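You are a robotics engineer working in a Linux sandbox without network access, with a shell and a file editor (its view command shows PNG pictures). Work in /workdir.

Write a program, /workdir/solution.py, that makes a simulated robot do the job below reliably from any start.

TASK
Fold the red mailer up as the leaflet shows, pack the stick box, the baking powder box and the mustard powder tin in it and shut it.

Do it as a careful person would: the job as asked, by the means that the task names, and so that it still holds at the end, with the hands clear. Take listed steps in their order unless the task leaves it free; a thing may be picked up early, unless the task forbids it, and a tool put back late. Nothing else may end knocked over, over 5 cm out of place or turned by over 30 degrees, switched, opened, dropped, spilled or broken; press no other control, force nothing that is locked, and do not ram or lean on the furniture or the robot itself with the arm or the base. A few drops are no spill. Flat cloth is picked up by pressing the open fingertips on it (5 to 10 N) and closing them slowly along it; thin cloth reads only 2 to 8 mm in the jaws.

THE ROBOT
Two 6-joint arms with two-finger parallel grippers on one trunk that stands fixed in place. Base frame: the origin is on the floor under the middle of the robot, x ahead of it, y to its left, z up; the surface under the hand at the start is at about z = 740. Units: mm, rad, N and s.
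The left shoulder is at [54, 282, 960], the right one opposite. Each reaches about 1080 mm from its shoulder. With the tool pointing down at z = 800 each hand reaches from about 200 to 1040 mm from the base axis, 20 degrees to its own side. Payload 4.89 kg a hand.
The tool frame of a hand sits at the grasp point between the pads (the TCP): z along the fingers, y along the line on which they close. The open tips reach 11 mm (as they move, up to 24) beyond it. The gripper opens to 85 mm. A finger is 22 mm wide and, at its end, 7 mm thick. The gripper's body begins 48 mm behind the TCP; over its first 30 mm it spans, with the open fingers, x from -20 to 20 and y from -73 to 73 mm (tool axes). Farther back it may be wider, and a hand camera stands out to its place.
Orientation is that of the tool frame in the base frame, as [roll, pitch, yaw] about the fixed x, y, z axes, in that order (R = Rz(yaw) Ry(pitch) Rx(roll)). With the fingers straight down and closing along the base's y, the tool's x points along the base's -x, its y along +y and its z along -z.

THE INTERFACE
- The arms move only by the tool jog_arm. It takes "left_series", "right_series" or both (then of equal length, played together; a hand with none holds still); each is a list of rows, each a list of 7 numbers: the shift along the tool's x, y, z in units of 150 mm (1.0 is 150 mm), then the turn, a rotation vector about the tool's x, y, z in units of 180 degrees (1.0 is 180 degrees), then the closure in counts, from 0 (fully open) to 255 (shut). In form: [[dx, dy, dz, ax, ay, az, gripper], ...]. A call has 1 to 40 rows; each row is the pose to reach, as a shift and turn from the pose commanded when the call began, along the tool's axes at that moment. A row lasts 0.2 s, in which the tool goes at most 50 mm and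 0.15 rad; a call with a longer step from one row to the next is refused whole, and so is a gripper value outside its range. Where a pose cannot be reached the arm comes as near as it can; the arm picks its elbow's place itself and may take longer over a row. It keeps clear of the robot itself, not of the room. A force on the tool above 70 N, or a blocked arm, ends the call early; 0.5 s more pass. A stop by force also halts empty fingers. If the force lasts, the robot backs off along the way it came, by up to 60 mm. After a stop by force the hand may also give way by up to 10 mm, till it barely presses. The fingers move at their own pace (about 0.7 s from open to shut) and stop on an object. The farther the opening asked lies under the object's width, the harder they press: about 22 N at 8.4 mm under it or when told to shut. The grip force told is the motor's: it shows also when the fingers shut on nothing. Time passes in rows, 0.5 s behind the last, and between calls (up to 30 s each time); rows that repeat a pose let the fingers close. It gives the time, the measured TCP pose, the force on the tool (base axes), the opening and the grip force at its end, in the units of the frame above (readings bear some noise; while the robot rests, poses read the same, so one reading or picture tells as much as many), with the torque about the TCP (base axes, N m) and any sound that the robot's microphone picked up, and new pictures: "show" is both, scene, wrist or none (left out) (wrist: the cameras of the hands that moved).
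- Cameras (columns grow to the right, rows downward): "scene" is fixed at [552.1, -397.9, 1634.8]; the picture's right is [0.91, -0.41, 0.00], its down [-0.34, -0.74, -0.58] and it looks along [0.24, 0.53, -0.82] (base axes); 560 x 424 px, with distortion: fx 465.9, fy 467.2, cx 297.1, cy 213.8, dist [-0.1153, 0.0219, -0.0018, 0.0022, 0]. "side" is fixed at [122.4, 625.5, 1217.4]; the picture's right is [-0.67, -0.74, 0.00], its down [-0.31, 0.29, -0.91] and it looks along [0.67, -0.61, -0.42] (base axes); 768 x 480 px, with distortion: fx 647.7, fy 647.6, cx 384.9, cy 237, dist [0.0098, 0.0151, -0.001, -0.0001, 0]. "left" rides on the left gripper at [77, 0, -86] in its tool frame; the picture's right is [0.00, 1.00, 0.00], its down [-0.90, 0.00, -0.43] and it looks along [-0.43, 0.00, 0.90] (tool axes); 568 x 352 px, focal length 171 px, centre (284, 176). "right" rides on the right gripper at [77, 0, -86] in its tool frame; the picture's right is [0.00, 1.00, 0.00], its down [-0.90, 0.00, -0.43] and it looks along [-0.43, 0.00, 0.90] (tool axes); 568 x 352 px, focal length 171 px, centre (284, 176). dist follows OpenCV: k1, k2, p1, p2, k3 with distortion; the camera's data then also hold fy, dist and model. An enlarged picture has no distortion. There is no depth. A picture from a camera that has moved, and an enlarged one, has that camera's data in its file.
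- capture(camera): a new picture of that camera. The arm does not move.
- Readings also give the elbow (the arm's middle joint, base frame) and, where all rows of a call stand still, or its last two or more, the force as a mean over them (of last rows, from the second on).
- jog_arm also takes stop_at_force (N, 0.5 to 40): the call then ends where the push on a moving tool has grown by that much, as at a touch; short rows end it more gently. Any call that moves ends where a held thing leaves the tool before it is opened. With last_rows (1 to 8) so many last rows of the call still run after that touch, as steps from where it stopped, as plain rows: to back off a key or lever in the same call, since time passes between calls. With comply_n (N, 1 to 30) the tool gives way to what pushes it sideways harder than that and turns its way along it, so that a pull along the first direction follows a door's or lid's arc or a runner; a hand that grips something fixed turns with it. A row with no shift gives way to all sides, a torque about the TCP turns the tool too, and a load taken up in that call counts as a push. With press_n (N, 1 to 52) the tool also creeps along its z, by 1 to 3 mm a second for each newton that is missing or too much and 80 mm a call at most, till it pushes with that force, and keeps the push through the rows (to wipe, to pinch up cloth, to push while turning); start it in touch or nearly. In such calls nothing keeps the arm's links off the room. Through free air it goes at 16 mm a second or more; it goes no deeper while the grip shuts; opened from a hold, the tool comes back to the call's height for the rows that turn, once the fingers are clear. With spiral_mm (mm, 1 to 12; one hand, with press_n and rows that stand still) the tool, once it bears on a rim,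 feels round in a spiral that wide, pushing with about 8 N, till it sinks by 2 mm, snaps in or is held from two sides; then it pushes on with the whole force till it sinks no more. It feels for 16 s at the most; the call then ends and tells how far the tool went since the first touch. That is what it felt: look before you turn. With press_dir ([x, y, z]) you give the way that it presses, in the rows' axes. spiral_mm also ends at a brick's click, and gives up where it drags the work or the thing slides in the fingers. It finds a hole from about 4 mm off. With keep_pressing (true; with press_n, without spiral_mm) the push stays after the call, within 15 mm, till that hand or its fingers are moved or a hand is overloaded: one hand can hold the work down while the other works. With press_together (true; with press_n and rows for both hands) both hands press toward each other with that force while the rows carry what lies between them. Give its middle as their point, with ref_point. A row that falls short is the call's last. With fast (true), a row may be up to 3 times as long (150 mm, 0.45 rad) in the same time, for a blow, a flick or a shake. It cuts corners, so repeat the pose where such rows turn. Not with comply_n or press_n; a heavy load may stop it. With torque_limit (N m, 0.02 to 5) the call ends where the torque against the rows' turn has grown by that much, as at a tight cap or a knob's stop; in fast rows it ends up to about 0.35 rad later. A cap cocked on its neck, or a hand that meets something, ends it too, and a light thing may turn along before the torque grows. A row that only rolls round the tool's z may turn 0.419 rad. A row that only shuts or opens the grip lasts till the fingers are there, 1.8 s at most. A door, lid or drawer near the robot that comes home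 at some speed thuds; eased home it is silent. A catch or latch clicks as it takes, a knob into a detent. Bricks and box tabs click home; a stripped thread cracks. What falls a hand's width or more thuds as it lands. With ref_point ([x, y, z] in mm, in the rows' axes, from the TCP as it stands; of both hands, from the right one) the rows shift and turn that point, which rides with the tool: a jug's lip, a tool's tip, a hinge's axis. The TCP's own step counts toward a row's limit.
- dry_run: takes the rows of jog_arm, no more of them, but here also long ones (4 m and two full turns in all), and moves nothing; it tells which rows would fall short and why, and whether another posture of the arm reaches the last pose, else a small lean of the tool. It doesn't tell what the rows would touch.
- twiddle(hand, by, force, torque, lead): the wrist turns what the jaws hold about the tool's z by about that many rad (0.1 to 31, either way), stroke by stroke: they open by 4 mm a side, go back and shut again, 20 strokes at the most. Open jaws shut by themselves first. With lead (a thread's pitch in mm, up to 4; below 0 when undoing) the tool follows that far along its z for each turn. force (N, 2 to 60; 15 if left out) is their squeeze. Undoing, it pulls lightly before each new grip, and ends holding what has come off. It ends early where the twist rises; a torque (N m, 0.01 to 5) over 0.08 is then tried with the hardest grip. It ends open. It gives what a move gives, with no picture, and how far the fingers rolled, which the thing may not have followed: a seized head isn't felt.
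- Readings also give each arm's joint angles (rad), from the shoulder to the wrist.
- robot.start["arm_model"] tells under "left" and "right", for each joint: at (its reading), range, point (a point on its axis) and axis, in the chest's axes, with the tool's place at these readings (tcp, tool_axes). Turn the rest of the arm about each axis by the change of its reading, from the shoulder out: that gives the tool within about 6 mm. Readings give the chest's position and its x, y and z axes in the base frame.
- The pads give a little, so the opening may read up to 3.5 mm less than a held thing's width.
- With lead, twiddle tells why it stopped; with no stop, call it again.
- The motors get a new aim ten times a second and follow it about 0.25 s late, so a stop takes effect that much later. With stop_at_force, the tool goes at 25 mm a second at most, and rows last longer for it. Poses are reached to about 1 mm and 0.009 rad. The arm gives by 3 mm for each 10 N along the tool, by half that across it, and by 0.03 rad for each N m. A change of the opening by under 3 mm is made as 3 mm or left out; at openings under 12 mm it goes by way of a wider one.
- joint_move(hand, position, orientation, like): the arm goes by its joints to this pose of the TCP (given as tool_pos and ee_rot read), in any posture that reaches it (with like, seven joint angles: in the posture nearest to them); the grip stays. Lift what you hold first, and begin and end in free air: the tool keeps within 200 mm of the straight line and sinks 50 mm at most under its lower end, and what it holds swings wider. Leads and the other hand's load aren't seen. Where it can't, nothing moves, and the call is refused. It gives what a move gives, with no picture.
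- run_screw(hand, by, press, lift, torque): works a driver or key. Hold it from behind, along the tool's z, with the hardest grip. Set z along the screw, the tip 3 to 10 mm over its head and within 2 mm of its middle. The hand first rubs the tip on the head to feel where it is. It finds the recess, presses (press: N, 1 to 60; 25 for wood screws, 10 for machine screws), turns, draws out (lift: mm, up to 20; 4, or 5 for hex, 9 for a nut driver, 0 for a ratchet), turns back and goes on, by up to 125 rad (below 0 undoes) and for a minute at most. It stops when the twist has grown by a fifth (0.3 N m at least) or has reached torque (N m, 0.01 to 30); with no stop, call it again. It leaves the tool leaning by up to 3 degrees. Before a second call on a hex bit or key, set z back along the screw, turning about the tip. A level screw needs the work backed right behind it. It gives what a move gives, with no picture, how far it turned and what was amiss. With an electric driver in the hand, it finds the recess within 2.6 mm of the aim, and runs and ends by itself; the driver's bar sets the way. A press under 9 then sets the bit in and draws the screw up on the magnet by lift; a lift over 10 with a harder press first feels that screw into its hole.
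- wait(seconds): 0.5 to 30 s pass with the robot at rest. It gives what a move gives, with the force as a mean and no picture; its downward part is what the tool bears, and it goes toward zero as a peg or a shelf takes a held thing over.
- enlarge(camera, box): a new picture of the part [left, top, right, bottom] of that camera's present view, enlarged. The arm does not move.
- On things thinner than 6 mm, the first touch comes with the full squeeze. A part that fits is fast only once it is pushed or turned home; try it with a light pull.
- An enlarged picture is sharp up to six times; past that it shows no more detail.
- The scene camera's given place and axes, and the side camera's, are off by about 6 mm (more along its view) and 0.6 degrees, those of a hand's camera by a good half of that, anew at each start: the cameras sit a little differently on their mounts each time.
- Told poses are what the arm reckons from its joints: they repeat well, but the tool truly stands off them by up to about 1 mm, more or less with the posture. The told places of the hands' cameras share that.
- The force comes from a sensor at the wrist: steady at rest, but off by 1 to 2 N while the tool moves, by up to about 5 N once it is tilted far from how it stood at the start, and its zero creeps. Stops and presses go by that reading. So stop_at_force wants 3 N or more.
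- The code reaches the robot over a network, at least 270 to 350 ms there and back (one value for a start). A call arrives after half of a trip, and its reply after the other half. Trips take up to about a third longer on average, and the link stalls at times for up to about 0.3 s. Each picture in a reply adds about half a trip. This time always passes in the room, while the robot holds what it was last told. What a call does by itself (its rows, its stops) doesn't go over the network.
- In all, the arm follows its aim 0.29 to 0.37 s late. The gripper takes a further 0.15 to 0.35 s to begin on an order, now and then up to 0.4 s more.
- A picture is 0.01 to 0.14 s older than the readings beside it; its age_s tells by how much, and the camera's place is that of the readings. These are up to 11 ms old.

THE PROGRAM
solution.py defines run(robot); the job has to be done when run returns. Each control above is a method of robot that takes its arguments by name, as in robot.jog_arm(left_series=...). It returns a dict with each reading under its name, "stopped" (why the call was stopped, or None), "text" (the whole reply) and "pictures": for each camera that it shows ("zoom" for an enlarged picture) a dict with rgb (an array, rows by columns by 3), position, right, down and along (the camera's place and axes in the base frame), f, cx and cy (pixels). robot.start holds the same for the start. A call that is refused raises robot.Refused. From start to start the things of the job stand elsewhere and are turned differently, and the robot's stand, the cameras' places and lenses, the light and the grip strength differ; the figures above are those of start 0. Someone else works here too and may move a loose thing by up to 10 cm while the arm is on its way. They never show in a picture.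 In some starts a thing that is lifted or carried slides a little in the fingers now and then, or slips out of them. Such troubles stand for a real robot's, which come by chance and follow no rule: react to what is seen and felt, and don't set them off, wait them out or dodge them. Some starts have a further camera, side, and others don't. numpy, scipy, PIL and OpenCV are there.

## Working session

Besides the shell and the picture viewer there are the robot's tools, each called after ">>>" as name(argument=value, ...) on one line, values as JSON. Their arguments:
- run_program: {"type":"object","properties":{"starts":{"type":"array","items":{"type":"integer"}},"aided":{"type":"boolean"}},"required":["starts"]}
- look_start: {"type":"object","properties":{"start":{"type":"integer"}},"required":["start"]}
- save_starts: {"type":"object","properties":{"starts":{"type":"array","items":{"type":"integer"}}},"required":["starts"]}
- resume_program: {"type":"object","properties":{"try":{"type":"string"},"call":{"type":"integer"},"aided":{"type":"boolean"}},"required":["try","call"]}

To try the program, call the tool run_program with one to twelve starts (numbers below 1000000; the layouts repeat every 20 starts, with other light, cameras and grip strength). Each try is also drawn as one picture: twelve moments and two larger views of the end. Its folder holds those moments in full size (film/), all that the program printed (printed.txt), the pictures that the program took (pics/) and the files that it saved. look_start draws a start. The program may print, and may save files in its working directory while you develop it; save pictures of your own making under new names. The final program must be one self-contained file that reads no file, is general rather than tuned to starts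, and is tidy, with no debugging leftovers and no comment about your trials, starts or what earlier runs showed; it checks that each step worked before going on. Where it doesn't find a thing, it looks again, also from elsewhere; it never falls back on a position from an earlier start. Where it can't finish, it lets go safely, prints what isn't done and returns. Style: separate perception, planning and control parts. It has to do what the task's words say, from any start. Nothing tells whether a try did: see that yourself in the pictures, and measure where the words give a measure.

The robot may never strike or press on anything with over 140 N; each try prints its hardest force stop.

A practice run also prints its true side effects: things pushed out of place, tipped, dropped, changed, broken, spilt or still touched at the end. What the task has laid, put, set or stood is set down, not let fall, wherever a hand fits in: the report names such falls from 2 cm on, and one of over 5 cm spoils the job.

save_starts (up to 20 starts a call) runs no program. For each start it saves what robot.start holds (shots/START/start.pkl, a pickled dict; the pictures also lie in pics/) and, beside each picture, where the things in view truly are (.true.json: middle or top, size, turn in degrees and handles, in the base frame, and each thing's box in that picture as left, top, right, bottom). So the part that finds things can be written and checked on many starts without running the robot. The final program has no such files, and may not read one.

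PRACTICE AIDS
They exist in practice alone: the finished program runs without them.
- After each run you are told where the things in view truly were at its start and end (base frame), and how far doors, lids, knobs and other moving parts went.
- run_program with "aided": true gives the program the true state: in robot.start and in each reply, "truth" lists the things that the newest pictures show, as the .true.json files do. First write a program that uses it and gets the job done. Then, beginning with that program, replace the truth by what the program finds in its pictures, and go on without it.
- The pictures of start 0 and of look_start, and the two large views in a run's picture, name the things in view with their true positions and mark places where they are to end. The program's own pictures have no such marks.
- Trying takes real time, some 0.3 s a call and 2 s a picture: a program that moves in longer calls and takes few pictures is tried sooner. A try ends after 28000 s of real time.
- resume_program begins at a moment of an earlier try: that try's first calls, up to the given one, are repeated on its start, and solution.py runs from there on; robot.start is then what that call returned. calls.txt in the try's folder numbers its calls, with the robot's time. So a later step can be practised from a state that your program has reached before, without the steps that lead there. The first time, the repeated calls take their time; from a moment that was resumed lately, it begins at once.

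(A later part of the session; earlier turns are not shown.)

```bash
cd /workdir && cat src/e_planning.py
```

```text
# ======================================================================================
# Planning
# ======================================================================================
# Poses on the mailer are planned in its frame and for its right side; mirrored() gives the left side's.

WING, FRONT_EAR, BACK_EAR, OUTER, TOP, INNER = ((name, 1) for name in ("wing", "front ear", "back ear", "outer", "top", "inner"))
WALLS_UP = {name: 90 for name in ("front", "back", FRONT_EAR, BACK_EAR, OUTER, TOP, INNER)}
DOWN = leaning(0, 0, -EX)


def sided(name, side):
    return name if isinstance(name, str) else (name[0], name[1] * side)


def fingertips_at(point, R, width=0):
    return Pose(point - tip_reach(width) * R[:, 2], R, width)


def standing(point, R, height, width=0):
    """The fingertips over a point, their lowest corner at this height."""
    return fingertips_at(vec(*point[:2], height - (tip_corners(width) @ R.T)[:, 2].min()), R, width)


def touching(name, angles, point, R, inside=False):
    """The shut fingertips against the outside of a panel, or against its inside."""
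    normal = panel_axes(name, angles)[:, 2] * (1 if inside else -1)
    return fingertips_at(on_panel(name, angles, *point, CARD * inside) - normal * (tip_corners(0) @ R.T @ normal).min(), R)


def gaze(target, R, distance):
    """The pose in which the hand's camera has a target clear of the open fingers."""
    return Pose(target - R @ (distance * unit([-0.18, 0, 1]) + CAMERA_PLACE), R, MAX_OPENING)


def lookouts(frame, side):
    """Poses from which the arm on a side of the robot (+1: left) sees the whole mailer."""
    return [gaze(frame.point((0, 50, 30)) + 40 * side * EY, leaning(lean, 180 - side * towards, heading(180 - side * camera)), distance)
            for lean, towards, camera, distance in ((32, 65, 0, 350), (42, 30, -90, 350), (25, 80, 0, 420), (30, 0, 0, 380),
                                                    (45, 60, 0, 330), (15, 45, -45, 400))]


def profile_lookouts(frame):
    """Poses low on the right, from which a lid that is ajar shows against the table."""
    return [frame.pose(gaze(vec(0, -10, 50), leaning(lean, towards, FRONT), 310)) for lean, towards in ((62, -10), (55, -25), (50, 0))]


def thing_lookouts(arm, place):
    home = np.degrees(np.arctan2(*(arm.foot - place)[1::-1]))
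    return [gaze(place, leaning(lean, home + towards, heading(home + camera)), 240)
            for lean, towards, camera in ((0, 0, 0), (30, 0, 0), (30, 60, 60), (30, -60, -60), (20, 0, 90), (20, 0, -90), (45, 0, 0))]


def calibration_poses(arm, table, frame):
    """Looks at the blank with the hand leaning and turned in many ways, and from near and far."""
    side, middle = -arm.inward, frame.point((0, 60, 0))
    poses = [gaze(middle + vec(*offset, 0), leaning(lean, 180 - side * towards, heading(180 - side * camera)), distance)
             for offset, lean, towards, camera, distance in (
                 ((0, 0), 5, 0, 90, 380), ((-40, 60 * side), 35, 0, 90, 260), ((0, 0), 30, 90, 0, 360), ((-60, 0), 0, 0, 0, 220),
                 ((0, 0), 30, 0, 0, 400), ((0, 0), 35, 0, -90, 340), ((-40, 60 * side), 10, 0, -90, 240))]
    return [pose for pose in poses if min(arm.margin(pose), room(arm.balls(pose), table)) > 10]


def around(points, by):
    return np.vstack([points + by * vec(x, y, 0) for x, y in product((1, -1), repeat=2)])


def apart(a, b):
    """How far two frames lie apart, at the size of the blank."""
    return np.linalg.norm(a.origin - b.origin) + 150 * abs(wrap(a.yaw - b.yaw))


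# A flat flap is pried up by friction on its cut edge, while the other hand presses on the anchor.
Flap = namedtuple("Flap", "name edge push most rest anchor press")
FRONT_FLAP = Flap("front", (25, FRONT_END), 22, 124, 61, (15, 15), 45)
WING_FLAP = Flap(WING, (WING_END, 189), 14, 105, 54, (30, 190), 40)
INNER_FLAP = Flap(INNER, (INNER_END, -10), 13, 145, 72, (-18, 0), 40)


def flap_angles(flap, angle):
    return {TOP: min(angle / 2, 12), INNER: angle - min(angle / 2, 12)} if flap.name == INNER else {flap.name: angle}


def flap_point(flap, radius):
    """The point of a flap that lies in line with its edge point, this far from the crease."""
    panel, edge = PANELS[flap.name], vec(*flap.edge, 0)
    return (edge + (radius - (edge - (*panel.hinge, 0)) @ panel.outward) * panel.outward)[:2]


def prying(flap, camera):
    """Ways of the upright, shut fingers: up with the flat edge; clear of it; under the raised edge and over; away."""
    outward = PANELS[flap.name].outward
    R = axes(-EZ, camera * outward)

    def beside(angle, sink, out=0):
        edge = on_panel(flap.name, flap_angles(flap, angle), *flap.edge, 0)
        return fingertips_at(edge + (11 + out) * outward - min(sink, max(edge[2] - 1.5, 0)) * EZ, R)

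    up = [beside(angle, np.interp(angle, (20, 50), (0, 4))) for angle in (*range(21), *range(23, 51, 3))]
    clear = [beside(50, -3, 6), beside(25, -24, 12)]
    under = [beside(0, -2, 5)] + [beside(angle, sink, -1.5) for angle, sink in ((18, 20), (26, 19), (36, 17), (50, 15), (65, 13), (80, 13))]
    aside = 18 * FRONT * (flap is INNER_FLAP)  # clear of the lid's wing
    over = [shifted(touching(flap.name, flap_angles(flap, angle), flap_point(flap, 50), R), aside) for angle in np.linspace(92, flap.most, 4)]
    off = [fingertips_at(vec(*flap_point(flap, 45), height) + 11 * outward + aside, R) for height in (52, 110)]
    return up, clear, under + over, over[-2::-1] + off


def handle_grip(flap, camera):
    """The way down onto a raised flap, from above, ending where it is pinched upright."""
    outward = PANELS[flap.name].outward
    R = axes(-EZ, camera * np.cross(EZ, outward))
    height = 50 if flap is FRONT_FLAP else 46
    return [Pose(vec(*flap_point(flap, out), height + up), R, width)
            for out, up, width in ((17, 60, MAX_OPENING), (17, -14, MAX_OPENING), (6, -10, 50), (0, -4, 10))]


def room(balls, table):
    """How far these balls keep from the leaflet, which leans back from the end of the usable top."""
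    return (table.back + 20 + 0.5 * (balls[:, 2] - table.level) - balls[:, 0] - balls[:, 3]).min()


def plan_prying(arms, table, frame, flaps):
    """The flap, side, hand and hand postures with the most room for prying the blank as it lies."""
    best, most = None, 0
    for (flap, side), hand, camera in product(flaps, arms, (1, -1)):
        up, _, over, off = prying(flap, camera)
        poses = [frame.pose(mirrored(pose, side)) for pose in (up[0], over[-1], off[-1])]
        balls = np.vstack([arms[hand].balls(pose) for pose in poses])
        ease = min(room(balls, table), *map(arms[hand].margin, poses))
        if ease < 0 or not table.holds(frame.point(vec(side * flap.anchor[0], flap.anchor[1], 0)), 20):
            continue
        bent = Mailer(frame, {sided(flap.name, side): flap.most})
        for lean, towards, turn in product((35, 45), range(0, 360, 20), (90, -90)):
            holding = standing(flap.anchor, leaning(lean, towards, heading(towards + turn)), 5)
            placed, arm = frame.pose(mirrored(holding, side)), arms[other(hand)]
            margin = min(arm.margin(placed), arm.margin(withdrawn(placed, 60)))
            if margin > 0:
                others = arm.balls(placed)
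                high = others[others[:, 2] > table.level + 35]
                score = min(ease, margin, room(others, table), gap(balls, others) + 10, 45,
                            20 + 3 * (bent.distance(high[:, :3]) - high[:, 3]).min())
                score *= (1.5 if flap is FRONT_FLAP else 1) * (1.1 if camera > 0 else 1) * (1.15 if lean == 35 else 1)
                score *= 1 + min(gap(balls, others), 100) / 1000
                if score > most:
                    best, most = (flap, side, hand, camera, holding.R), score
    if best is None:
        raise Trouble("no flap can be reached with both hands")
    return best


def working_frame(table):
    """Where the mailer is folded: between the arms, the lid away from the robot and short of the leaflet."""
    return Frame((min(max(590, table.front + 90), table.back - 300), 0, table.level), -np.pi / 2)


def drag_turns(mailer, goal):
    shortest = wrap(goal.yaw - mailer.frame.yaw)
    return [shortest] + [shortest - 2 * np.pi * np.sign(shortest)] * bool(abs(shortest) > 2.4)


def drag_frames(mailer, goal, table, turn, pull):
    """Frames that lead the blank to the goal, turning it about its middle and keeping it off the leaflet."""
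    middle, corners = vec(0, 45, 0), mailer.frame.local(mailer.corners())
    a, b, frames = mailer.frame.point(middle), goal.point(middle), []
    for t in np.linspace(0, 1, 4 + int(abs(turn) / 0.1)):
        R = rot(EZ * (mailer.frame.yaw + t * turn))
        place = a + t * (b - a) - pull * np.sin(np.pi * t) * EX
        farthest = place[0] + ((corners - middle) @ R[0]).max()
        place[0] -= max(0, farthest - max(table.back, mailer.corners()[:, 0].max() - 200 * t))
        frames.append(Frame(place - R @ middle, mailer.frame.yaw + t * turn))
    return frames


def plan_drag(arms, table, mailer, goal, flap, side):
    """The hand, its camera's side and the frames that take the blank farthest towards the goal by a raised flap."""
    best, most = None, 0
    for hand, camera, turn, pull in product(arms, (1, -1), drag_turns(mailer, goal), (0, 50, 100)):
        arm, way = arms[hand], [mirrored(pose, side) for pose in handle_grip(flap, camera)]
        frames, margins, spin = drag_frames(mailer, goal, table, turn, pull), [], arm.spin(mailer.frame.pose(way[-1]))
        for frame in frames:
            pose = frame.pose(way[-1])
            margin = min(arm.margin(pose), arm.margin(frame.pose(way[0])), room(arm.balls(pose), table))
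            if margin < 0 or abs(arm.spin(pose) - spin) > 1 or not table.holds(frame.point(vec(0, 45, 0)), 50):
                break
            spin = arm.spin(pose)
            margins.append(margin)
        if len(margins) > 1:
            score = 1000 * len(margins) / len(frames) + min(*margins, 60) - pull / 10 - 5 * abs(turn)
            if score > most:
                best, most = (hand, camera, frames[:len(margins)]), score
    if best is None:
        raise Trouble("the blank can't be drawn to the middle")
    return best


def wing_grip(back, wing, radius=25, width=0):
    """The fingers astride the raised wing, by which the lid and the back wall are lifted."""
    angles = {"back": back, WING: wing}
    R = panel_axes(WING, angles) @ axes(-EX, FRONT)
    return fingertips_at(on_panel(WING, angles, WING_X + radius, 189, CARD / 2), R, width)


def pushing_back_wall(angle):
    keys = np.array([(20, 60, 5, 70, 190), (45, 60, 22, 70, 190), (70, 58, 32, 70, 190),
                     (90, 55, 38, 65, 185), (120, 40, 35, 40, 138), (150, 30, 25, 20, 135)])
    lean, towards, x, y = (np.interp(angle, keys[:, 0], column) for column in keys.T[1:])
    return touching("lid", {"back": angle}, (x, y), leaning(lean, towards, -EX))


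def pushing_front_wall(angle):
    R = leaning(np.interp(angle, (40, 90, 150), (40, 28, 15)), -75, FRONT)
    return touching("front", {"front": angle}, (-30, -WALL_Y - np.interp(angle, (40, 90), (54, 50))), R)


def pushing_ear(ear, angle):
    y = 1 if ear == BACK_EAR else -1
    R = leaning(np.interp(angle, (60, 160), (50, 44)), np.interp(angle, (60, 160), (0, -22 if y > 0 else 10)), FRONT)
    point = EAR_X + np.interp(angle, (20, 70), (44, 37)), y * (WALL_Y + 13)
    return touching(ear, {"front": 80, "back": 80, ear: angle}, point, R)


def side_angles(outer, total, top):
    """The side's three creases, from the outer wall's angle and the inner wall's angle to the table."""
    return {OUTER: outer, TOP: top, INNER: total - outer - top}


def inner_wall_grip(outer, total, radius=64, width=0):
    angles = side_angles(outer, total, 6)
    R = axes(-panel_axes(INNER, angles)[:, 0] + 0.35 * EY, FRONT)
    return Pose(on_panel(INNER, angles, INNER_X + radius, -14, CARD / 2), R, width)


def rolling(outer, total):
    """One finger behind the outer wall and the other on the inner wall, which it rolls over the ears."""
    angles = side_angles(outer, total, np.interp(total, (240, 270), (11, 60)))
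    a, b = on_panel(OUTER, angles, OUTER_X + 52, 5, 0), on_panel(INNER, angles, INNER_X + 42, 5, 0)
    a[2] = min(a[2], b[2])
    width, lean = np.linalg.norm(b - a), min(np.arctan2(b[2] - a[2], a[0] - b[0]), np.radians(62))
    R = axes(-vec(np.sin(lean), -np.tan(np.radians(24)), np.cos(lean)), FRONT)
    return fingertips_at(a + width / 2 * vec(-np.cos(lean), 0, np.sin(lean)) - 11 * R[:, 0], R, width)


def locking(height, width):
    """The fingers down over the doubled wall, so that the palm can press its tabs home."""
    return standing((EAR_X, 12), rolling(90, 260).R, height, 12)._replace(width=width)


def on_ears(front, back):
    """The open fingertips on both ears of a side, with the front and back wall at these angles."""
    angles = {"front": front, "back": back, FRONT_EAR: 86, BACK_EAR: 86}
    a, b = on_panel(FRONT_EAR, angles, 139, -110.5, CARD / 2), on_panel(BACK_EAR, angles, 129, 116, CARD / 2)
    return fingertips_at((a + b) / 2, leaning(14, -45, EX), min(b[1] - a[1] - 5, MAX_OPENING))


def wall_grip(width):
    return standing((EAR_X, -18), leaning(25, -90, FRONT), 46, 10)._replace(width=width)


def pushing_wing(lid, angle):
    towards = np.interp(angle, (0, 90, 170), (15, -20, -55))
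    return touching(WING, {**WALLS_UP, "lid": lid, WING: angle}, (137, 185), leaning(50, towards, heading(towards - 90)))


def wing_room(angles, side):
    """How far a wing's tip keeps behind the inner wall that has to pass it."""
    return on_panel(sided(WING, side), angles, side * WING_END, 173, CARD)[1] - 54


def bending_wing(angles, angle):
    R = leaning(40, np.interp(angle, (-50, 90), (-40, -100)), FRONT)
    return touching(WING, {**angles, WING: angle}, (135, 190), R, inside=True)


def bending_lid(angles, angle):
    return touching("lid", {**angles, "lid": angle}, (45, 205), leaning(45, -65, FRONT), inside=True)


def tuck_grip(lid, tuck, radius=62, width=0):
    angles = {**WALLS_UP, "lid": lid, "tuck": tuck}
    return Pose(on_panel("tuck", angles, 10, TUCK_Y + radius, CARD / 2), axes(-panel_axes("tuck", angles)[:, 1], EX), width)


def lowering_lid(lid, tuck, radius):
    """One fingertip on the tuck flap, this far from its crease, and the other behind the lid."""
    angles = {**WALLS_UP, "lid": lid, "tuck": tuck}
    lean = max(lid + tuck / 2 - 90, -5)
    R = leaning(lean, -90, EX)
    across, normal = np.cross(EX, R[:, 2]) * -1, -panel_axes("lid", angles)[:, 2]
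    tip = on_panel("tuck", angles, 0, TUCK_Y + radius, 0)
    width = np.clip((tip - on_panel("lid", angles, 0, TUCK_Y, 0)) @ normal / (across @ normal), 30, 80)
    return fingertips_at(tip - across * (width / 2 + np.clip(0.45 * (90 - lid - tuck + lean), 0, 4.5)), R, width)


def tucking(lid, tuck, on_tuck, on_lid):
    """The fingertips on the tuck flap and on the lid, these distances from the crease between them."""
    angles = {**WALLS_UP, "lid": lid, "tuck": tuck}
    a, b = on_panel("lid", angles, 0, TUCK_Y - on_lid, 0), on_panel("tuck", angles, 0, TUCK_Y + on_tuck, 0)
    return fingertips_at((a + b) / 2, axes(np.cross(EX, b - a), EX), np.linalg.norm(b - a))


def pressing_lid(lid, width):
    """The rear fingertip on the lid and the other in front of the box."""
    R = leaning(12, -90, EX)
    return fingertips_at(on_panel("lid", {**WALLS_UP, "lid": lid}, 0, TUCK_Y - 40, 0) - np.cross(EX, R[:, 2]) * width / 2, R, width)




# Each thing is gripped with the camera towards `turn` from its length and the wrist leaning away from the camera.
# It is set down with the tool axes R where the open fingers fit in, and then pushed to its place.
Packing = namedtuple("Packing", "thing turn lean spot R push")
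Push = namedtuple("Push", "R width way start gap goal")  # the fingertips keep `gap` behind the thing's middle
PACKINGS = (Packing(STICK_BOX, 180, 12, (5, -1), leaning(12, 0, -EX), Push(leaning(8, 90, FRONT), 50, EY, -35, 29, 34)),
            Packing(POWDER_BOX, 270, 0, (5, -19), leaning(0, 0, FRONT), Push(leaning(0, 0, FRONT), 0, EX, -47, 48, 40)),
            Packing(TIN, 0, 0, (-40, -19), leaning(12, 0, FRONT), None))
GRIP_HEIGHT = 8  # the fingertips stay this far over the foot of a thing that is packed
OVERHEAD = [Pose(vec(x, y, z), leaning(0, 0, FRONT), MAX_OPENING) for x, y, z in ((0, 37, 220), (60, 0, 170), (-60, 0, 170), (0, -30, 150))]


def span_of(thing, turn):
    return thing.length if turn % 180 == 90 else thing.width


def thing_grip(thing, frame, turn, lean, height):
    """The fingers shut on two sides of a thing, their lowest corner this high over its foot."""
    return frame.pose(standing((0, 0), leaning(lean, turn + 180, heading(turn)), height, span_of(thing, turn)))


def packing_grip(packing, place, height):
    """The fingers shut on a thing at this place in the box."""
    return standing(place, packing.R, CARD + height, span_of(packing.thing, packing.turn))


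def opened(grip, by=26):
    width = min(grip.width + by, MAX_OPENING)
    return withdrawn(grip, tip_reach(width) - tip_reach(grip.width), width)


def grip_ease(arm, table, mailer, others, grip):
    """The least room that a grip and the way down to it leave, in reach and to all that stands around."""
    balls, above = gripper_balls(opened(grip)), shifted(grip, 50 * EZ)
    around = [(thing_distance(thing, frame, balls[:, :3]) - balls[:, 3]).min() for thing, frame in others.items()]
    around.append((mailer.distance(balls[:, :3]) - balls[:, 3]).min())
    return min(arm.margin(grip), arm.margin(above), room(arm.balls(grip), table), 10 + 4 * min(around), 60)


def plan_packing_grip(arm, table, mailer, others, packing, frame):
    """The easiest grip from which a thing can be packed, or None."""
    turns = range(0, 360, 30) if packing.thing is TIN else (packing.turn, packing.turn + 180)
    grips = [thing_grip(packing.thing, frame, turn, packing.lean, GRIP_HEIGHT) for turn in turns]
    grip = max(grips, key=lambda grip: grip_ease(arm, table, mailer, others, grip) - 3 * abs(arm.spin(grip)))
    return grip if grip_ease(arm, table, mailer, others, grip) > 0 else None


def working_span(mailer, goal, table):
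    """From where to where across the table the blank sweeps on its way to the goal, and the hands work there."""
    ys = [Mailer(frame).corners()[:, 1] for turn in drag_turns(mailer, goal) for frame in drag_frames(mailer, goal, table, turn, 0)]
    return min(np.min(ys) - 30, -300), max(np.max(ys) + 30, 300)


def intrusion(thing, frame, span):
    ys = thing_corners(thing, frame)[:, 1]
    return max(0, min(ys.max() - span[0], span[1] - ys.min()))


def plan_parking(arm, table, mailer, others, thing, frame, span):
    """The grip on a thing, a near spot outside the span that leaves room for the fingers, and the grip there."""
    grid = product(np.arange(table.front + 70, min(table.back - 60, 800), 20), np.arange(table.right + 55, table.left - 55, 10))
    spots = [Frame((x, y, table.level), 0) for x, y in grid if y * arm.inward < 0]
    spots = [spot for spot in spots if all(thing_distance(name, at, spot.origin) > thing.length / 2 + 45 for name, at in others.items())]
    spots.sort(key=lambda spot: np.linalg.norm(spot.origin - frame.origin) + 20 * intrusion(thing, spot, span))
    turns = range(0, 360, 30 if thing is TIN else 90 if thing.length < MAX_OPENING else 180)
    for spot, lean in product(spots[:20], (0, 15, 30, 40)):
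        def best(frame, turns):
            grips = {turn: thing_grip(thing, frame, turn, lean, 4) for turn in turns}
            return max((grip_ease(arm, table, mailer, others, grip) - 3 * abs(arm.spin(grip)) - grip.width / 5, turn, grip)
                       for turn, grip in grips.items())
        ease, turn, take = best(frame, turns)
        if ease > -10 and grip_ease(arm, table, mailer, others, take) > 5:
            put = best(spot, turns if thing is TIN else (turn, turn + 180))[2]
            if grip_ease(arm, table, mailer, others, put) > 0:
                return take, spot, put
    raise Trouble(f"the {thing.name} can't be moved aside")


def pushing_thing(push, place, along, height=9):
    """The pushing fingertips in line with a thing at this place in the box, this far along the way of the push."""
    return standing(place + (along - place @ push.way) * push.way, push.R, height, push.width)


def over_the_base(frame, at, margin=0):
    return bool(np.all(np.abs(frame.local(at.origin)[:2]) - margin < (EAR_X, WALL_Y)))


def clear_of_the_lid(thing, frame):
    """Whether a thing at this place in the mailer's frame leaves room for the wings and the tuck flap."""
    corners = thing_corners(thing, frame)
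    return bool(np.all((corners > PACKING_SPACE[0]) & (corners < PACKING_SPACE[1])))
```

```bash
cd /workdir && cat src/a_geometry.py src/b_mailer.py src/c_arm.py
```

```text
"""Fold the red mailer, pack the three things into it and shut it.

Parts: geometry, models (mailer, things, arms), perception, planning, control, and the job itself.
Lengths are in mm and forces in N; hinge and lean angles are in degrees.
"""
from collections import namedtuple
from functools import partial
from itertools import product

import cv2
import numpy as np
from scipy.spatial.transform import Rotation


class Trouble(Exception):
    """A step didn't work."""


# ======================================================================================
# Geometry
# ======================================================================================

Pose = namedtuple("Pose", "p R width", defaults=[None])  # TCP, tool axes, opening (None: as it is)
EX, EY, EZ = np.eye(3)
FRONT = -EY


def vec(*values):
    return np.array(values, float)


def unit(v):
    return np.asarray(v, float) / np.linalg.norm(v)


def rot(vector):
    return Rotation.from_rotvec(vector).as_matrix()


def rotvec(R):
    return Rotation.from_matrix(R).as_rotvec()


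def wrap(angle):
    return (angle + np.pi) % (2 * np.pi) - np.pi


def heading(degrees):
    return vec(np.cos(np.radians(degrees)), np.sin(np.radians(degrees)), 0)


def axes(z, x):
    """Tool axes with the fingers along z and the camera as nearly towards x as can be."""
    z = unit(z)
    x = unit(x - z * np.dot(x, z))
    return np.c_[x, np.cross(z, x), z]


def leaning(lean, towards, camera):
    """Tool axes for fingers that point down while the wrist leans towards a heading."""
    return axes(-np.sin(np.radians(lean)) * heading(towards) - np.cos(np.radians(lean)) * EZ, camera)


def shifted(pose, by, width=None):
    return Pose(pose.p + by, pose.R, pose.width if width is None else width)


def withdrawn(pose, by, width=None):
    return shifted(pose, -by * pose.R[:, 2], width)


def mirrored(pose, side):
    """A pose planned for the mailer's right side (+1), as it is needed on the given side."""
    flip = vec(side, 1, 1)
    return Pose(pose.p * flip, flip[:, None] * pose.R * vec(1, side, 1), pose.width)


def stages(keys, parts):
    """Rows that lead through the given key rows, each leg cut into so many parts."""
    keys = np.array(keys, float)
    return [a + (b - a) * k / parts for a, b in zip(keys, keys[1:]) for k in range(1, parts + 1)]


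class Frame:
    """An upright frame on the table."""

    def __init__(self, origin, yaw):
        self.origin, self.yaw = np.array(origin, float), float(wrap(yaw))
        self.R = rot(EZ * yaw)

    def point(self, p):
        return self.origin + np.asarray(p, float) @ self.R.T

    def local(self, p):
        return (np.asarray(p, float) - self.origin) @ self.R

    def pose(self, pose):
        return Pose(self.point(pose.p), self.R @ pose.R, pose.width)

    def local_pose(self, pose):
        return Pose(self.local(pose.p), self.R.T @ pose.R, pose.width)


# ======================================================================================
# Model of the mailer and of the things
# ======================================================================================
# The mailer's frame lies on the table under the middle of its base: Y to the lid, X to the right.
# Points of a panel are given where they lie on the flat blank.

TABLE_LEVEL, CARD = 740.0, 3.0
WALL_Y, FRONT_END, LID_Y, TUCK_Y = 56.5, -123.5, 123.5, 233.0
EAR_X, WING_X, WING_END = 95.0, 87.0, 145.5
OUTER_X, TOP_X, INNER_X, INNER_END = 98.3, 165.3, 172.1, 237.3
PACKING_SPACE = (-86, -50, -5), (86, 60, 32)  # what lies between these corners is clear of the wings and the tuck flap

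Panel = namedtuple("Panel", "parent hinge outward pieces")  # pieces: convex outlines


def both_halves(*half):
    return list(half) + [(-x, y) for x, y in reversed(half)]


def strip(x0, x1, y0, y1):
    return [(x0, y0), (x1, y0), (x1, y1), (x0, y1)]


def build_panels():
    ear = [(EAR_X, 60), (144, 60), (147.5, 63.5), (147.5, 106), (122, 120), (EAR_X, 121.5)]
    wing = [(WING_X, 126), (104, 130.5), (118, 140), (133, 156), (WING_END, 173), (WING_END, 207), (WING_X, 227)]
    front_half = [(10, FRONT_END), (EAR_X, FRONT_END), (EAR_X, -WALL_Y), (10, -WALL_Y)]
    panels = {
        "base": Panel(None, None, None, [strip(-89.8, 89.8, -WALL_Y, WALL_Y)]),
        "front": Panel("base", (0, -WALL_Y), -EY, [front_half, [(-x, y) for x, y in front_half], strip(-10, 10, -114, -WALL_Y)]),
        "back": Panel("base", (0, WALL_Y), EY, [strip(-EAR_X, EAR_X, WALL_Y, LID_Y)]),
        "lid": Panel("back", (0, LID_Y), EY, [strip(-WING_X, WING_X, LID_Y, TUCK_Y)]),
        "tuck": Panel("lid", (0, TUCK_Y), EY, [both_halves((83, TUCK_Y), (83, 274), (80, 284), (73, 291.5), (62, 295))])}
    for side in (1, -1):
        def add(name, parent, x, outline):
            panels[name, side] = Panel(parent, (side * x, 0), side * EX, [[(side * u, v) for u, v in outline]])
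        add("wing", "lid", WING_X, wing)
        add("front ear", "front", EAR_X, [(x, -y) for x, y in ear])
        add("back ear", "back", EAR_X, ear)
        add("outer", "base", OUTER_X, strip(OUTER_X, TOP_X, -58, 58))
        add("top", ("outer", side), TOP_X, strip(TOP_X, INNER_X, -54, 54))
        add("inner", ("top", side), INNER_X, [(INNER_X, -54), (INNER_END, -51), (INNER_END, 51), (INNER_X, 54)])
        panels["base"].pieces.extend(strip(side * 89.8, side * OUTER_X, *span) for span in ((-WALL_Y, -42), (-19, 19), (42, WALL_Y)))
        panels["base"].pieces.append(strip(side * 94.3, side * OUTER_X, -42, 42))
    return panels


PANELS = build_panels()
HINGES = list(PANELS)[1:]


def placements(angles):
    """For each panel the turn and shift that take its points from the flat blank to the folded one."""
    placed = {"base": (np.eye(3), np.zeros(3))}
    for name in HINGES:
        panel = PANELS[name]
        R, t = placed[panel.parent]
        hinge, a = vec(*panel.hinge, CARD / 2), np.radians(angles.get(name, 0))
        tilt = np.outer(EZ, panel.outward) - np.outer(panel.outward, EZ)
        fold = np.eye(3) + np.sin(a) * tilt + (1 - np.cos(a)) * tilt @ tilt
        placed[name] = R @ fold, R @ (hinge - fold @ hinge) + t
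    return placed


def on_panel(name, angles, *point):
    R, t = placements(angles)[name]
    return R @ point + t


def panel_axes(name, angles):
    return placements(angles)[name][0]


class Solid:
    """The card as convex slabs, with points along their edges."""

    def __init__(self, spacing=5.0, sides=16):
        self.outlines, owners, planes, cuts, marks = [], [], [], [], []
        for index, (name, panel) in enumerate(PANELS.items()):
            folds = [p for key, p in PANELS.items() if p.parent and name in (key, p.parent)]
            for piece in panel.pieces:
                corners = np.c_[piece, np.zeros(len(piece))]
                faces, cut = [(0, 0, 1, CARD), (0, 0, -1, 0)], [False, False]
                for a, b in zip(corners, np.roll(corners, -1, 0)):
                    normal = unit(np.cross(b - a, EZ))
                    normal *= np.sign(normal @ (a - corners.mean(0)))
                    faces.append((*normal, normal @ a))
                    cut.append(not any(np.abs((np.array([a, b]) - (*f.hinge, 0)) @ f.outward).max() < 0.1 for f in folds))
                    count = max(1, int(np.linalg.norm(b - a) / spacing))
                    marks += [(index, *(a + (b - a) * (k + 0.5) / count + z * EZ), *unit(b - a)) for k in range(count) for z in (0, CARD)]
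                planes.append(faces + faces[:1] * (sides - len(faces)))
                cuts.append(cut + cut[:1] * (sides - len(cut)))
                owners.append(index)
                self.outlines.append(corners + CARD / 2 * EZ)
        self.owners, self.planes, self.cuts = np.array(owners), np.array(planes), np.array(cuts)
        marks = np.array(marks)
        self.mark_owners, self.marks, self.tangents = marks[:, 0].astype(int), marks[:, 1:4], marks[:, 4:]
        self.corners = np.vstack(self.outlines)
        self.corner_owners = np.repeat(self.owners, [len(outline) for outline in self.outlines])
        self.splits = np.cumsum([len(outline) for outline in self.outlines])[:-1]


SOLID = Solid()


class Mailer:
    """Where the mailer lies and how far each crease is folded."""

    def __init__(self, frame, angles=()):
        self.frame, self.angles = frame, {**dict.fromkeys(HINGES, 0.0), **dict(angles)}
        placed = placements(self.angles).values()
        self.turns = frame.R @ np.array([R for R, _ in placed])
        self.shifts = frame.point([t for _, t in placed])

    @classmethod
    def from_values(cls, values):
        return cls(Frame(values[:3], np.radians(values[3])), zip(HINGES, values[4:]))

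    def values(self):
        return vec(*self.frame.origin, np.degrees(self.frame.yaw), *self.angles.values())

    def folded(self, angles):
        return Mailer(self.frame, {**self.angles, **angles})

    def place(self, owners, points):
        return np.einsum("nij,nj->ni", self.turns[owners], points) + self.shifts[owners]

    def corners(self):
        return self.place(SOLID.corner_owners, SOLID.corners)

    def distance(self, points):
        """How far these points are from the card, at least."""
        local = np.einsum("pji,pnj->pni", self.turns[SOLID.owners], points - self.shifts[SOLID.owners, None])
        return (local @ SOLID.planes[..., :3].transpose(0, 2, 1) - SOLID.planes[:, None, :, 3]).max(2).min(0)

    def cast(self, origin, rays):
        """For each ray how far along it meets the card, and whether it meets a red face there rather than a cut edge."""
        depth, red = np.full(len(rays), np.inf), np.zeros(len(rays), bool)
        for owner, planes, cuts in zip(SOLID.owners, SOLID.planes, SOLID.cuts):
            normals = planes[:, :3] @ self.turns[owner].T
            slope = rays @ normals.T + 1e-12
            t = (planes[:, 3] - normals @ (origin - self.shifts[owner])) / slope
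            entries = np.where(slope < 0, t, -np.inf)
            entry = entries.max(1)
            hit = (entry > 0) & (entry < np.where(slope > 0, t, np.inf).min(1)) & (entry < depth)
            depth[hit], red[hit] = entry[hit], ~cuts[entries[hit].argmax(1)]
        return depth, red


Thing = namedtuple("Thing", "name length width hues saturation")
THING_HEIGHT = 18.0
STICK_BOX = Thing("stick box", 120, 36, (205, 240), 0.2)
POWDER_BOX = Thing("baking powder box", 75, 48, (105, 160), 0.16)
TIN = Thing("mustard powder tin", 51, 51, (36, 66), 0.28)
THINGS = STICK_BOX, POWDER_BOX, TIN


def thing_outline(thing):
    if thing is TIN:
        return np.array([heading(a) * thing.width / 2 for a in range(0, 360, 15)])
    return np.c_[strip(-thing.length / 2, thing.length / 2, -thing.width / 2, thing.width / 2), np.zeros(4)]


def thing_corners(thing, frame):
    outline = thing_outline(thing)
    return frame.point(np.r_[outline, outline + THING_HEIGHT * EZ])


def thing_distance(thing, frame, points):
    outside = np.abs(frame.local(points) - THING_HEIGHT / 2 * EZ) - vec(thing.length, thing.width, THING_HEIGHT) / 2
    return np.linalg.norm(np.maximum(outside, 0), axis=-1)


# ======================================================================================
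# Model of the arms and grippers
# ======================================================================================

HANDS = {1: "right", -1: "left"}  # by the side of the mailer that each works on, with the lid away from the robot
MAX_OPENING = 85.0
CAMERA_PLACE = vec(77, 0, -86)  # in the tool frame
CAMERA_AXES = np.array([EY, unit([-0.9, 0, -0.43]), unit([-0.43, 0, 0.9])])  # its right, down and along
BEAM_EDGE = 170, 800  # x and z of the upper front edge of the beam that the arms stand on
BODY_BALLS = [(0, 38, -55, 28), (0, -38, -55, 28), (0, 0, -80, 40), (80, 0, -97, 34), (-45, 0, -152, 28)]


def other(hand):
    return "left" if hand == "right" else "right"


def tip_reach(width):
    """How far the fingertips stand beyond the TCP at this opening."""
    return np.sqrt(57.5 ** 2 - (width / 2 - 5.5) ** 2) - 33


def tip_corners(width):
    """The corners of both fingertips, from the middle between them, in tool axes."""
    return np.array([(x, side * (width / 2 + y), z) for x in (-11, 11) for side in (1, -1)
                     for y, z in ((0, 0), (4.5, 0), (7, -6))])


def gripper_balls(pose):
    """Balls (x, y, z, radius) that cover the fingers, the gripper's body and its camera."""
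    width = pose.width or 0
    fingers = [(0, side * (width / 2 + y), tip_reach(width) - z, radius) for side in (1, -1) for y, z, radius in ((2, 9, 12), (9, 36, 17))]
    balls = np.array(fingers + BODY_BALLS, float)
    return np.c_[pose.p + balls[:, :3] @ pose.R.T, balls[:, 3]]


class Arm:
    """A six-joint arm with three parallel joints, with the elbow up."""

    def __init__(self, model, chest):
        point = np.array(model["point"]) + chest
        self.foot = point[0]
        self.inward = -np.sign(self.foot[1])
        across = unit(model["axis"][1]) * self.inward
        self.offsets = (point[[1, 3, 5]] - self.foot) @ across
        flat = point - np.outer((point - self.foot) @ across, across)
        self.upper, self.fore = np.linalg.norm(flat[3] - flat[1]), np.linalg.norm(flat[4] - flat[3])
        self.wrist = np.linalg.norm(point[6] - point[5] - unit(model["axis"][6]) * ((point[6] - point[5]) @ unit(model["axis"][6])))
        self.hand = (np.array(model["tcp"]) + chest - point[5]) @ unit(model["tool_axes"][2])
        self.max_spin = model["range"][6][1]

    def wrist_axes(self, p, z):
        """The wrist's centre, the parallel joints' axis and the fifth joint's axis."""
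        centre = p - self.hand * z
        d = centre - self.foot
        swing = np.arctan2(d[1], d[0]) - self.inward * np.arcsin(min(1, self.offsets[2] / np.hypot(d[0], d[1])))
        across = vec(-np.sin(swing), np.cos(swing), 0)
        return centre, across, unit(np.cross(z, across))

    def spin(self, pose):
        """The angle of the last joint."""
        fifth = self.wrist_axes(pose.p, pose.R[:, 2])[2]
        return np.arctan2(fifth @ pose.R[:, 1], -fifth @ pose.R[:, 0])

    def with_spin(self, p, z, spin):
        return axes(z, -self.wrist_axes(p, z)[2]) @ rot(EZ * spin)

    def margin(self, pose):
        """Roughly by how many mm the pose lies inside what the arm can do; below zero it can't."""
        centre, across, fifth = self.wrist_axes(pose.p, pose.R[:, 2])
        joint = centre - self.wrist * fifth
        span = np.linalg.norm(joint - self.foot - self.inward * self.offsets[2] * across)
        wrist = np.array([centre, joint, joint + self.inward * (self.offsets[1] - self.offsets[2]) * across])
        to_beam = np.linalg.norm(np.maximum(wrist[:, ::2] - BEAM_EDGE, 0), axis=1).min() - 62
        to_shoulder = np.linalg.norm((wrist - self.foot)[:, :2], axis=1).min() - 170
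        return min(self.upper + self.fore - 8 - span, span - 200, to_beam, to_shoulder,
                   300 * (self.max_spin - 0.1 - abs(self.spin(pose))), 300 * (0.95 - abs(across @ pose.R[:, 2])))

    def balls(self, pose):
        """Balls that cover the arm and its gripper."""
        centre, across, fifth = self.wrist_axes(pose.p, pose.R[:, 2])
        shoulder, forearm, wrist = (self.inward * offset * across for offset in self.offsets)
        reach = centre - self.wrist * fifth - wrist - self.foot
        span = np.linalg.norm(reach)
        along = (span ** 2 + self.upper ** 2 - self.fore ** 2) / (2 * span)
        elbow = self.foot + (along * reach + np.sqrt(max(self.upper ** 2 - along ** 2, 0)) * np.cross(reach, across)) / span
        links = [(self.foot + shoulder, elbow + shoulder, 60), (elbow + forearm, self.foot + reach + forearm, 46),
                 (self.foot + reach + forearm, self.foot + reach + wrist, 46),
                 (self.foot + reach + wrist - 15 * fifth, centre, 44), (centre - 15 * pose.R[:, 2], pose.p - 110 * pose.R[:, 2], 42)]
        arm = [np.c_[np.linspace(a, b, 8), np.full(8, radius)] for a, b, radius in links]
        return np.vstack(arm + [gripper_balls(pose)])


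def gap(balls, others):
    return (np.linalg.norm(balls[:, None, :3] - others[:, :3], axis=-1) - balls[:, None, 3] - others[:, 3]).min()
```

```bash
cd /workdir && cat lg.sh && cat dev.py && ./lg.sh 073_start13 | cut -c1-220 | sed -n 1,200p | tail -80
```

```text
#!/bin/sh
# lg.sh RUN [from [to]] : compact log
d=$(ls -d /workdir/runs/$1*|head -1); awk -v a=${2:-0} -v b=${3:-9999} -F'[][]' '$2>=a && $2<=b' $d/${F:-log}.txt | sed 's/ tilt 0 / /; s/(the readings.*//; s/; the commanded.*//' | sed -E 's/ (fr|ba|[fb]e[RL]|[oti][RL]|w[RL])=(8[7-9]|9[0-3])(\/(8[7-9]|9[0-3]))?\b//g; s/\.0,/,/g; s/\.0\]/]/g; s/  +/ /g; s/\[ /[/g' | grep -v "held thing left" | cut -c1-${W:-210}


# ---------------- development harness ----------------
import pickle as _pk, time as _tm
_VERBOSE = True; _now = [None]
np.set_printoptions(precision=1, suppress=True, linewidth=220)
_N = {'front wall': 'front', 'back wall': 'back', 'lid': 'lid', 'tuck flap': 'tuck'}
for _a, _s in (('right', 1), ('left', -1)):
    _N.update({f'{_a} {k}': (v, _s) for k, v in (('front ear', 'front ear'), ('back ear', 'back ear'), ('outer wall', 'outer'), ('wall top', 'top'), ('inner wall', 'inner'), ('lid wing', 'wing'))})
def _ab(n): return n[:2] if isinstance(n, str) else ''.join(w[0] for w in n[0].split()) + 'RL'[n[1] < 0]
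class _Spy:
    def __init__(s, r): s.r, s.start, s.Refused, s.n, s.truth = r, r.start, r.Refused, _N0, {}
    def __getattr__(s, k):
        def call(**kw):
            with open('states.pkl', 'ab') as f: _pk.dump((s.n, _now[0], _state(_bench)), f)
            s.n += 1
            rep = getattr(s.r, k)(**kw)
            if rep.get('truth'): s.truth = {t['name'].replace('red mailer ', ''): t for t in rep['truth']}
            if rep.get('stopped') and 'as was asked' not in rep['stopped']: _log('STOP', rep['stopped'][:150])
            for l in rep['text'].splitlines():
                if l.startswith('heard') or 'short by' in l: _log(l[:150])
            if _VERBOSE and k == 'jog_arm' and _bench.mailer is not None:
                h = [x[:-7] for x in kw if x.endswith('_series')][0]; F = _bench.mailer.frame; m = s.truth.get('red mailer', {})
                with open('calls_log.txt', 'a') as f: print(f'[{s.n}]', h[0], len(kw[h + '_series']), kw.get('press_n', ''), F.local(rep[h + '_tool_pos']), 'F', np.array(rep[h + '_wrist_force']) @ F.R, 'w', rep[h + '_gripper_width'],
                    m.get('centre', ''), m.get('yaw', ''), m.get('tilt', ''), ' '.join(f"{_ab(k)}={s.truth[n]['now']:.0f}" for n, k in _N.items() if abs(s.truth.get(n, {}).get('now', 0)) > 4), file=f)
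            return rep
        return call
def _log(*a):
    with open('log.txt', 'a') as f: print(f'[{_spy.n}]', *a, file=f)
def _cmp(m):
    T = _spy.truth; t = T.get('red mailer'); o = ''
    if t: o = f"at {m.values()[[0,1,3]]} err {np.r_[m.frame.origin[:2]-t['centre'][:2], np.degrees(wrap(m.frame.yaw-np.radians(t['yaw'])))]} tilt {t['tilt']} "
    else: o = f"at {m.values()[[0,1,3]]} "
    for n, k in _N.items():
        tr = T.get(n, {}).get('now')
        if abs(m.angles[k]) > 4 or (tr is not None and abs(tr) > 4): o += f"{_ab(k)}={m.angles[k]:.0f}" + (f"/{tr:.0f} " if tr is not None else ' ')
    return o
_locate_mailer = locate_mailer
def locate_mailer(view, prior, loose, errors, wander):
    t = _tm.process_time(); fit = _locate_mailer(view, prior, loose, errors, wander)
    _log('LOOK', view.hand[0], f'sup {support(fit):.2f} mis {mismatch(view, fit.mailer):.3f} {_tm.process_time()-t:.1f}s', _cmp(fit.mailer))
    _pk.dump(dict(hand=view.hand, picture=view.picture, tool=tuple(view.tool), white=_bench.white[view.hand], errors=errors, prior=[p.values() for p in prior], loose=list(loose), wander=wander,
                  truth=_spy.truth, other=tuple(_bench.hands.aim[other(view.hand)]), fit=fit.mailer.values()), open(f'look{_spy.n:04d}.pkl', 'wb'))
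    return fit
_find_thing = find_thing
def find_thing(view, thing, level, **kw):
    r = _find_thing(view, thing, level, **kw); t = _spy.truth.get(thing.name)
    if r and view.f > 175: _log('THING', thing.name[:5], *[f"{o:.2f} {f.origin[:2]} {np.degrees(f.yaw):.0f}" for o, f in r[:2]], '' if not t else f"true {t['centre']} {t['yaw']} tilt {t['tilt']}")
    return r
def _traced(f, name):
    def g(*a, **k):
        _log('>', name, *[getattr(x, 'name', x) for x in a[1:] if isinstance(x, (str, int, Thing, Flap))])
        try: return f(*a, **k)
        except Trouble as e: _log('TROUBLE', name, e); raise
    return g
_recover = recover
def recover(b):
    if _STOP: raise SystemExit
    _recover(b)
for _n in 'park pry hold_side crease lift_the_lid hold_ears clear_the_wing fold_side put_in recover'.split(): globals()[_n] = _traced(globals()[_n], _n)
for _n in 'hold_down hold_wall pick search'.split(): setattr(Bench, _n, _traced(getattr(Bench, _n), _n))
_calibrate = Bench.calibrate
def _cal(self, hand):
    _calibrate(self, hand); t = self.table; _log('CAL', self.errors[hand], _cmp(self.mailer), 'table', t.front, t.back, t.right, t.left)
Bench.calibrate = _cal
_pinch = Bench.pinch
def _pin(self, hand, name, *a):
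    try: _pinch(self, hand, name, *a)
    finally: _log('pinch', name, self.hands.opening(hand), self.hands.force(hand))
Bench.pinch = _pin
def _state(b):
    return dict(errors=b.errors, white=b.white, table=b.table and dict(front=b.table.front, back=b.table.back, left=b.table.left, right=b.table.right), mailer=b.mailer and b.mailer.values(),
                things={k.name: (*v.origin, v.yaw) for k, v in b.things.items()}, holds={h: (v[0] if isinstance(v[0], str) else 'x', *v[1:]) for h, v in b.holds.items()},
                aim={h: (a.p, a.R, a.width) for h, a in b.hands.aim.items()}, model=b.hands.robot.start['arm_model'], size=b.hands.readings['size'], f=b.hands.readings['f'],
                readings={k: v for k, v in b.hands.readings.items() if k.startswith(('left_', 'right_', 'chest'))})
def _stepped(name, f):
    def g(b):
        _log('=====', name); _now[0] = name
        with open('states.pkl', 'ab') as fh: _pk.dump((_spy.n, name, _state(b)), fh)
        if _STOP and name.startswith(_STOP): raise SystemExit
        return f(b)
    return name, g
STEPS = tuple(_stepped(*s) for s in STEPS)
_init = Bench.__init__
def _binit(self, robot):
    global _bench
    _bench = self
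    if _RESUME:
        S = _RESUME[1]; z = np.zeros((*S['size'], 3), np.uint8)
        robot.start = {**S['readings'], 'arm_model': S['model'], 'pictures': {h: dict(rgb=z, f=S['f']) for h in ('left', 'right')}}
        globals()['table_white'] = lambda *a: None
    _init(self, robot)
    if _RESUME:
        self.errors, self.white, self.holds = S['errors'], S['white'], {h: Hold(*v) for h, v in S['holds'].items()}
        self.table = Table.__new__(Table); self.table.__dict__.update(S['table'], level=TABLE_LEVEL)
        self.mailer = Mailer.from_values(S['mailer']); self.hands.aim = {h: Pose(*a) for h, a in S['aim'].items()}
        self.things = {t: Frame(S['things'][t.name][:3], S['things'][t.name][3]) for t in THINGS if t.name in S['things']}
Bench.__init__ = _binit
_run = run
def run(robot):
    global _spy, STEPS
    _spy = _Spy(robot)
    if _RESUME: STEPS = STEPS[[n for n, _ in STEPS].index(_RESUME[0]):]
    if 'experiment' in globals():
        b = Bench(_spy); _now[0] = _RESUME and _RESUME[0]
        try: experiment(b)
        except Trouble as e: print('TROUBLE', e)
        return
    try: _run(_spy)
    except SystemExit: pass
[143] > crease -1 70
[150] LOOK l sup 0.73 mis 0.003 0.5s at [598.5 0.2 -90.7] err [-0.5 1.2 0.3] fr=77/77 ba=74/74 li=12/12 feR=-0/-6 beR=-0/-8 feL=-6 wL=41/40 
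[150] ===== turn in the ears
[150] > hold_side 1
[150] > hold_down left side panel 30
[158] LOOK r sup 0.78 mis 0.002 0.4s at [598.6 -1.8 -90.9] err [-0.4 -0.8 0.1] fr=77/77 ba=73/74 li=13/12 feL=-6/-6 beL=-1/-8 wL=40/40 
[158] > crease 1 130
[163] > crease 1 130
[170] LOOK r sup 0.82 mis 0.002 0.5s at [598.8 -1.5 -90.8] err [-1.2 -0.5 0.2] fr=70/70 ba=66/67 li=12 feR=86 beR=82/83 feL=-7/-6 beL=-2/-8 wL=40/40 
[170] > hold_side -1
[170] > hold_down right side panel 30
[178] LOOK l sup 0.86 mis 0.000 0.4s at [599.1 0. -90.7] err [-0.9 1. 0.3] fr=70/70 ba=66/67 li=13/12 feR=85/86 beR=82/83 feL=-6 wL=40/40 
[178] > crease -1 130
[183] > crease -1 130
[190] LOOK l sup 0.84 mis 0.000 0.5s at [599.5 -0.3 -90.7] err [-0.5 0.7 0.3] fr=69/69 ba=64/65 li=13 feR=85/86 beR=82/83 feL=86 beL=83/83 wL=42/42 
[190] ===== fold the side walls
[190] > fold_side -1
[190] > hold_down right inside 40 120
[197] LOOK l sup 0.85 mis 0.000 0.5s at [599.2 -0.2 -90.8] err [-0.8 0.8 0.2] fr=69/69 ba=64/65 li=13/12 feR=85/86 beR=82/83 feL=85/86 beL=83/83 wL=42 
[197] > clear_the_wing -1
[197] > pry left ('inner', 1) -1
[208] LOOK l sup 0.84 mis 0.000 0.5s at [599.1 -0.6 -90.6] err [-0.9 0.4 0.4] fr=69/69 ba=64/65 li=13/12 feR=86/86 beR=82/83 feL=85/86 beL=83/82 tL=12 iL=60 wL=42 
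[211] pinch inner wall 2.8 [-0.8 -1. 0.3]
[217] LOOK l sup 0.85 mis 0.000 0.5s at [599.2 -0.8 -90.6] err [-0.8 0.2 0.4] fr=69/69 ba=64/65 li=13/12 feR=86/86 beR=82/83 feL=84/86 beL=83/83 oL=40/42 tL=6 iL=35 wL=41 
[220] > hold_ears 1
[224] LOOK r sup 0.82 mis 0.024 0.5s at [598.6 -2. -90.8] err [-1.4 0. 0.2] fr=69/69 ba=64/65 li=12/12 feR=86 beR=82 tL=7/8 iL=116/117 wL=41/42 
[240] LOOK r sup 0.74 mis 0.010 0.5s at [598.6 -3.6 -90.8] err [-1.4 -0.6 0.2] fr=78/78 ba=75/77 li=11/8 feR=84 beR=83 tL=7/6 iL=116/119 wL=41/18 
[256] pinch doubled wall 10.4 [-0.3 -1.4 1.4]
[278] LOOK l sup 0.68 mis 0.001 1.2s at [601.2 -3.2 -89.8] err [-0.8 0.8 0.2] fr=82/82 li=6/3 feR=84/83 beR=84/83/68 wL=14/13 
[278] > fold_side 1
[278] > hold_wall -1
[281] pinch side wall 9.2 [0.6 0.2 -0.2]
[283] LOOK r sup 0.76 mis 0.000 0.5s at [604. -4.7 -90. ] err [0. -0.7 0. ] fr=82/82 li=7/6 feR=83 beR=84/70/111 wL=14/14 
[283] > clear_the_wing 1
[283] > crease 1 70 12
[290] LOOK r sup 0.81 mis 0.000 0.5s at [604.1 -4.3 -89.5] err [-0.9 -0.3 0.5] fr=82/82 ba=82/82 feR=83 beR=83/69/111 wL=15/15 
[290] > pry right ('inner', 1) 1
[301] LOOK r sup 0.81 mis 0.000 0.5s at [603.5 -4.4 -89.6] err [-1.5 -0.4 0.4] fr=82/82 ba=81/82 feR=83 beR=83 tR=12 iR=61/65/115 wL=15/15 
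[304] pinch inner wall 3.2 [1.3 0.9 0.1]
[310] LOOK r sup 0.81 mis 0.003 0.5s at [603.3 -3.8 -89.6] err [-1.7 0.2 0.4] fr=82/82 ba=81/82 feR=85 beR=83 oR=40 tR=5 iR=35/40/62/117 wL=15/15 
[317] pinch doubled wall 9.2 [0.8 0.4 -0.9]
[323] heard: click, click
[328] LOOK r sup 0.82 mis 0.000 0.6s at [603.7 -4.4 -90. ] err [-0.3 -0.4 -0. ] fr=84/84 ba=83/84/61/119 wL=16/15 
[328] ===== fold the wings and the tuck flap
[330] > hold_wall 1
[333] pinch side wall 14.8 [-1.6 9.9 4.9]
[335] LOOK l sup 0.56 mis 0.130 0.5s at [570.9 -2.9 -89.8] err [-5.1 0.1 0.2] fr=84/87 ba=82/87 li=4/-1/74/106 wL=15/15 
[337] LOOK l sup 0.67 mis 0.064 0.5s at [576. -3.1 -90. ] err [-0. -0.1 0. ] ba=86/87/74/106/77 wL=18/15 
[339] LOOK l sup 0.64 mis 0.103 0.5s at [576.5 -3.7 -89.9] err [0.5 -0.7 0.1] fr=86/88 ba=85/88/74/106/86 wL=17 
[341] LOOK l sup 0.72 mis 0.091 0.5s at [576.2 -3. -90.1] err [0.2 -0. -0.1] ba=85/88/74/106/86 wL=19 
[343] LOOK l sup 0.65 mis 0.068 0.5s at [576.2 -3.4 -89.6] err [0.2 -0.4 0.4] ba=85/88/74/106/38 wL=16/15 
[345] LOOK l sup 0.09 mis 0.512 0.5s at [590. -0.3 -13.6] err [14. 3.7 76.4] fr=83/88 ba=83/88/74/106/86 wL=100 
[345] > recover
[351] LOOK r sup 0.66 mis 0.000 0.8s at [576. -4.1 -90. ] err [-1. -0.1 0. ]/73 iR=96/106 oL=58 wL=16/15 
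[351] ===== fold the wings and the tuck flap
[351] > hold_wall 1
[354] pinch side wall 9.6 [0.7 0.6 -0.2]
[356] LOOK l sup 0.61 mis 0.010 0.5s at [576.2 -3.4 -89.6] err [-0.8 0.6 0.4]/73 iR=96/107 oL=51 wL=16/15 
[356] > crease -1 60 12
[363] LOOK l sup 0.65 mis 0.012 0.5s at [576.4 -4.6 -89.7] err [-0.6 0.4 0.3]/72 iR=96/108 oL=50 wL=83/84 
[365] > hold_wall -1
[368] pinch side wall 37.2 [-11.9 -2.2 44.9]
[368] TROUBLE hold_wall the fingers missed the side wall
[368] > recover
[375] LOOK r sup 0.73 mis 0.001 0.8s at [588.8 5.4 -90. ] err [-0.2 0.4 -0. ]/72 iR=97/108 oL=45 wL=84/84 
[375] ===== fold the wings and the tuck flap
[375] > hold_wall -1
[378] pinch side wall 41.6 [-11.9 7.3 48.7]
[378] TROUBLE hold_wall the fingers missed the side wall
[378] > recover
[384] LOOK r sup 0.74 mis 0.002 0.7s at [602.2 7.8 -90.3] err [-0.8 -0.2 -0.3]/72 iR=97/108 oL=43 wL=83/83 
[384] ===== fold the wings and the tuck flap
[384] > hold_wall -1
[387] pinch side wall 3.2 [-0.2 0.5 4.4]
[387] TROUBLE hold_wall the fingers missed the side wall
[387] > recover
[393] LOOK r sup 0.27 mis 0.067 0.8s at [616.2 -94.3 -82.1] err [7.2 -28.3 6.9] fr=67/77 ba=69/72 tu=12/0 feR=78/86 beR=61/83 oR=81/51/42/68 wR=61/-1 feL=108 beL=58 oL=44 iL=-41 wL=51/77 
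[395] LOOK r sup 0.57 mis 0.007 1.0s at [608.3 -67.2 -88.7] err [-0.7 -1.2 0.3] fr=67/77 ba=71 tu=14/0/86/83 oR=45/51/42 iR=97/68 wR=6/-1 feL=86/81 beL=82 oL=17 iL=-5 wL=77/77 
[397] LOOK r sup 0.17 mis 0.173 0.9s at [616.1 -96.1 -73.1] err [7.1 -30.1 15.9] fr=69/77/72 li=-15/-2 tu=-15/0 feR=74/86/83 oR=86/51/42 iR=97/68 wR=36/-1 oL=42 wL=75/77 
[399] LOOK r sup 0.67 mis 0.023 1.0s at [608.9 -67.4 -88.9] err [-0.1 -1.4 0.1] fr=77/77 ba=73/72 tu=-6/0/86 oR=45 iR=97/68 feL=79/81 beL=81/82 oL=13/59 wL=76/77 
```

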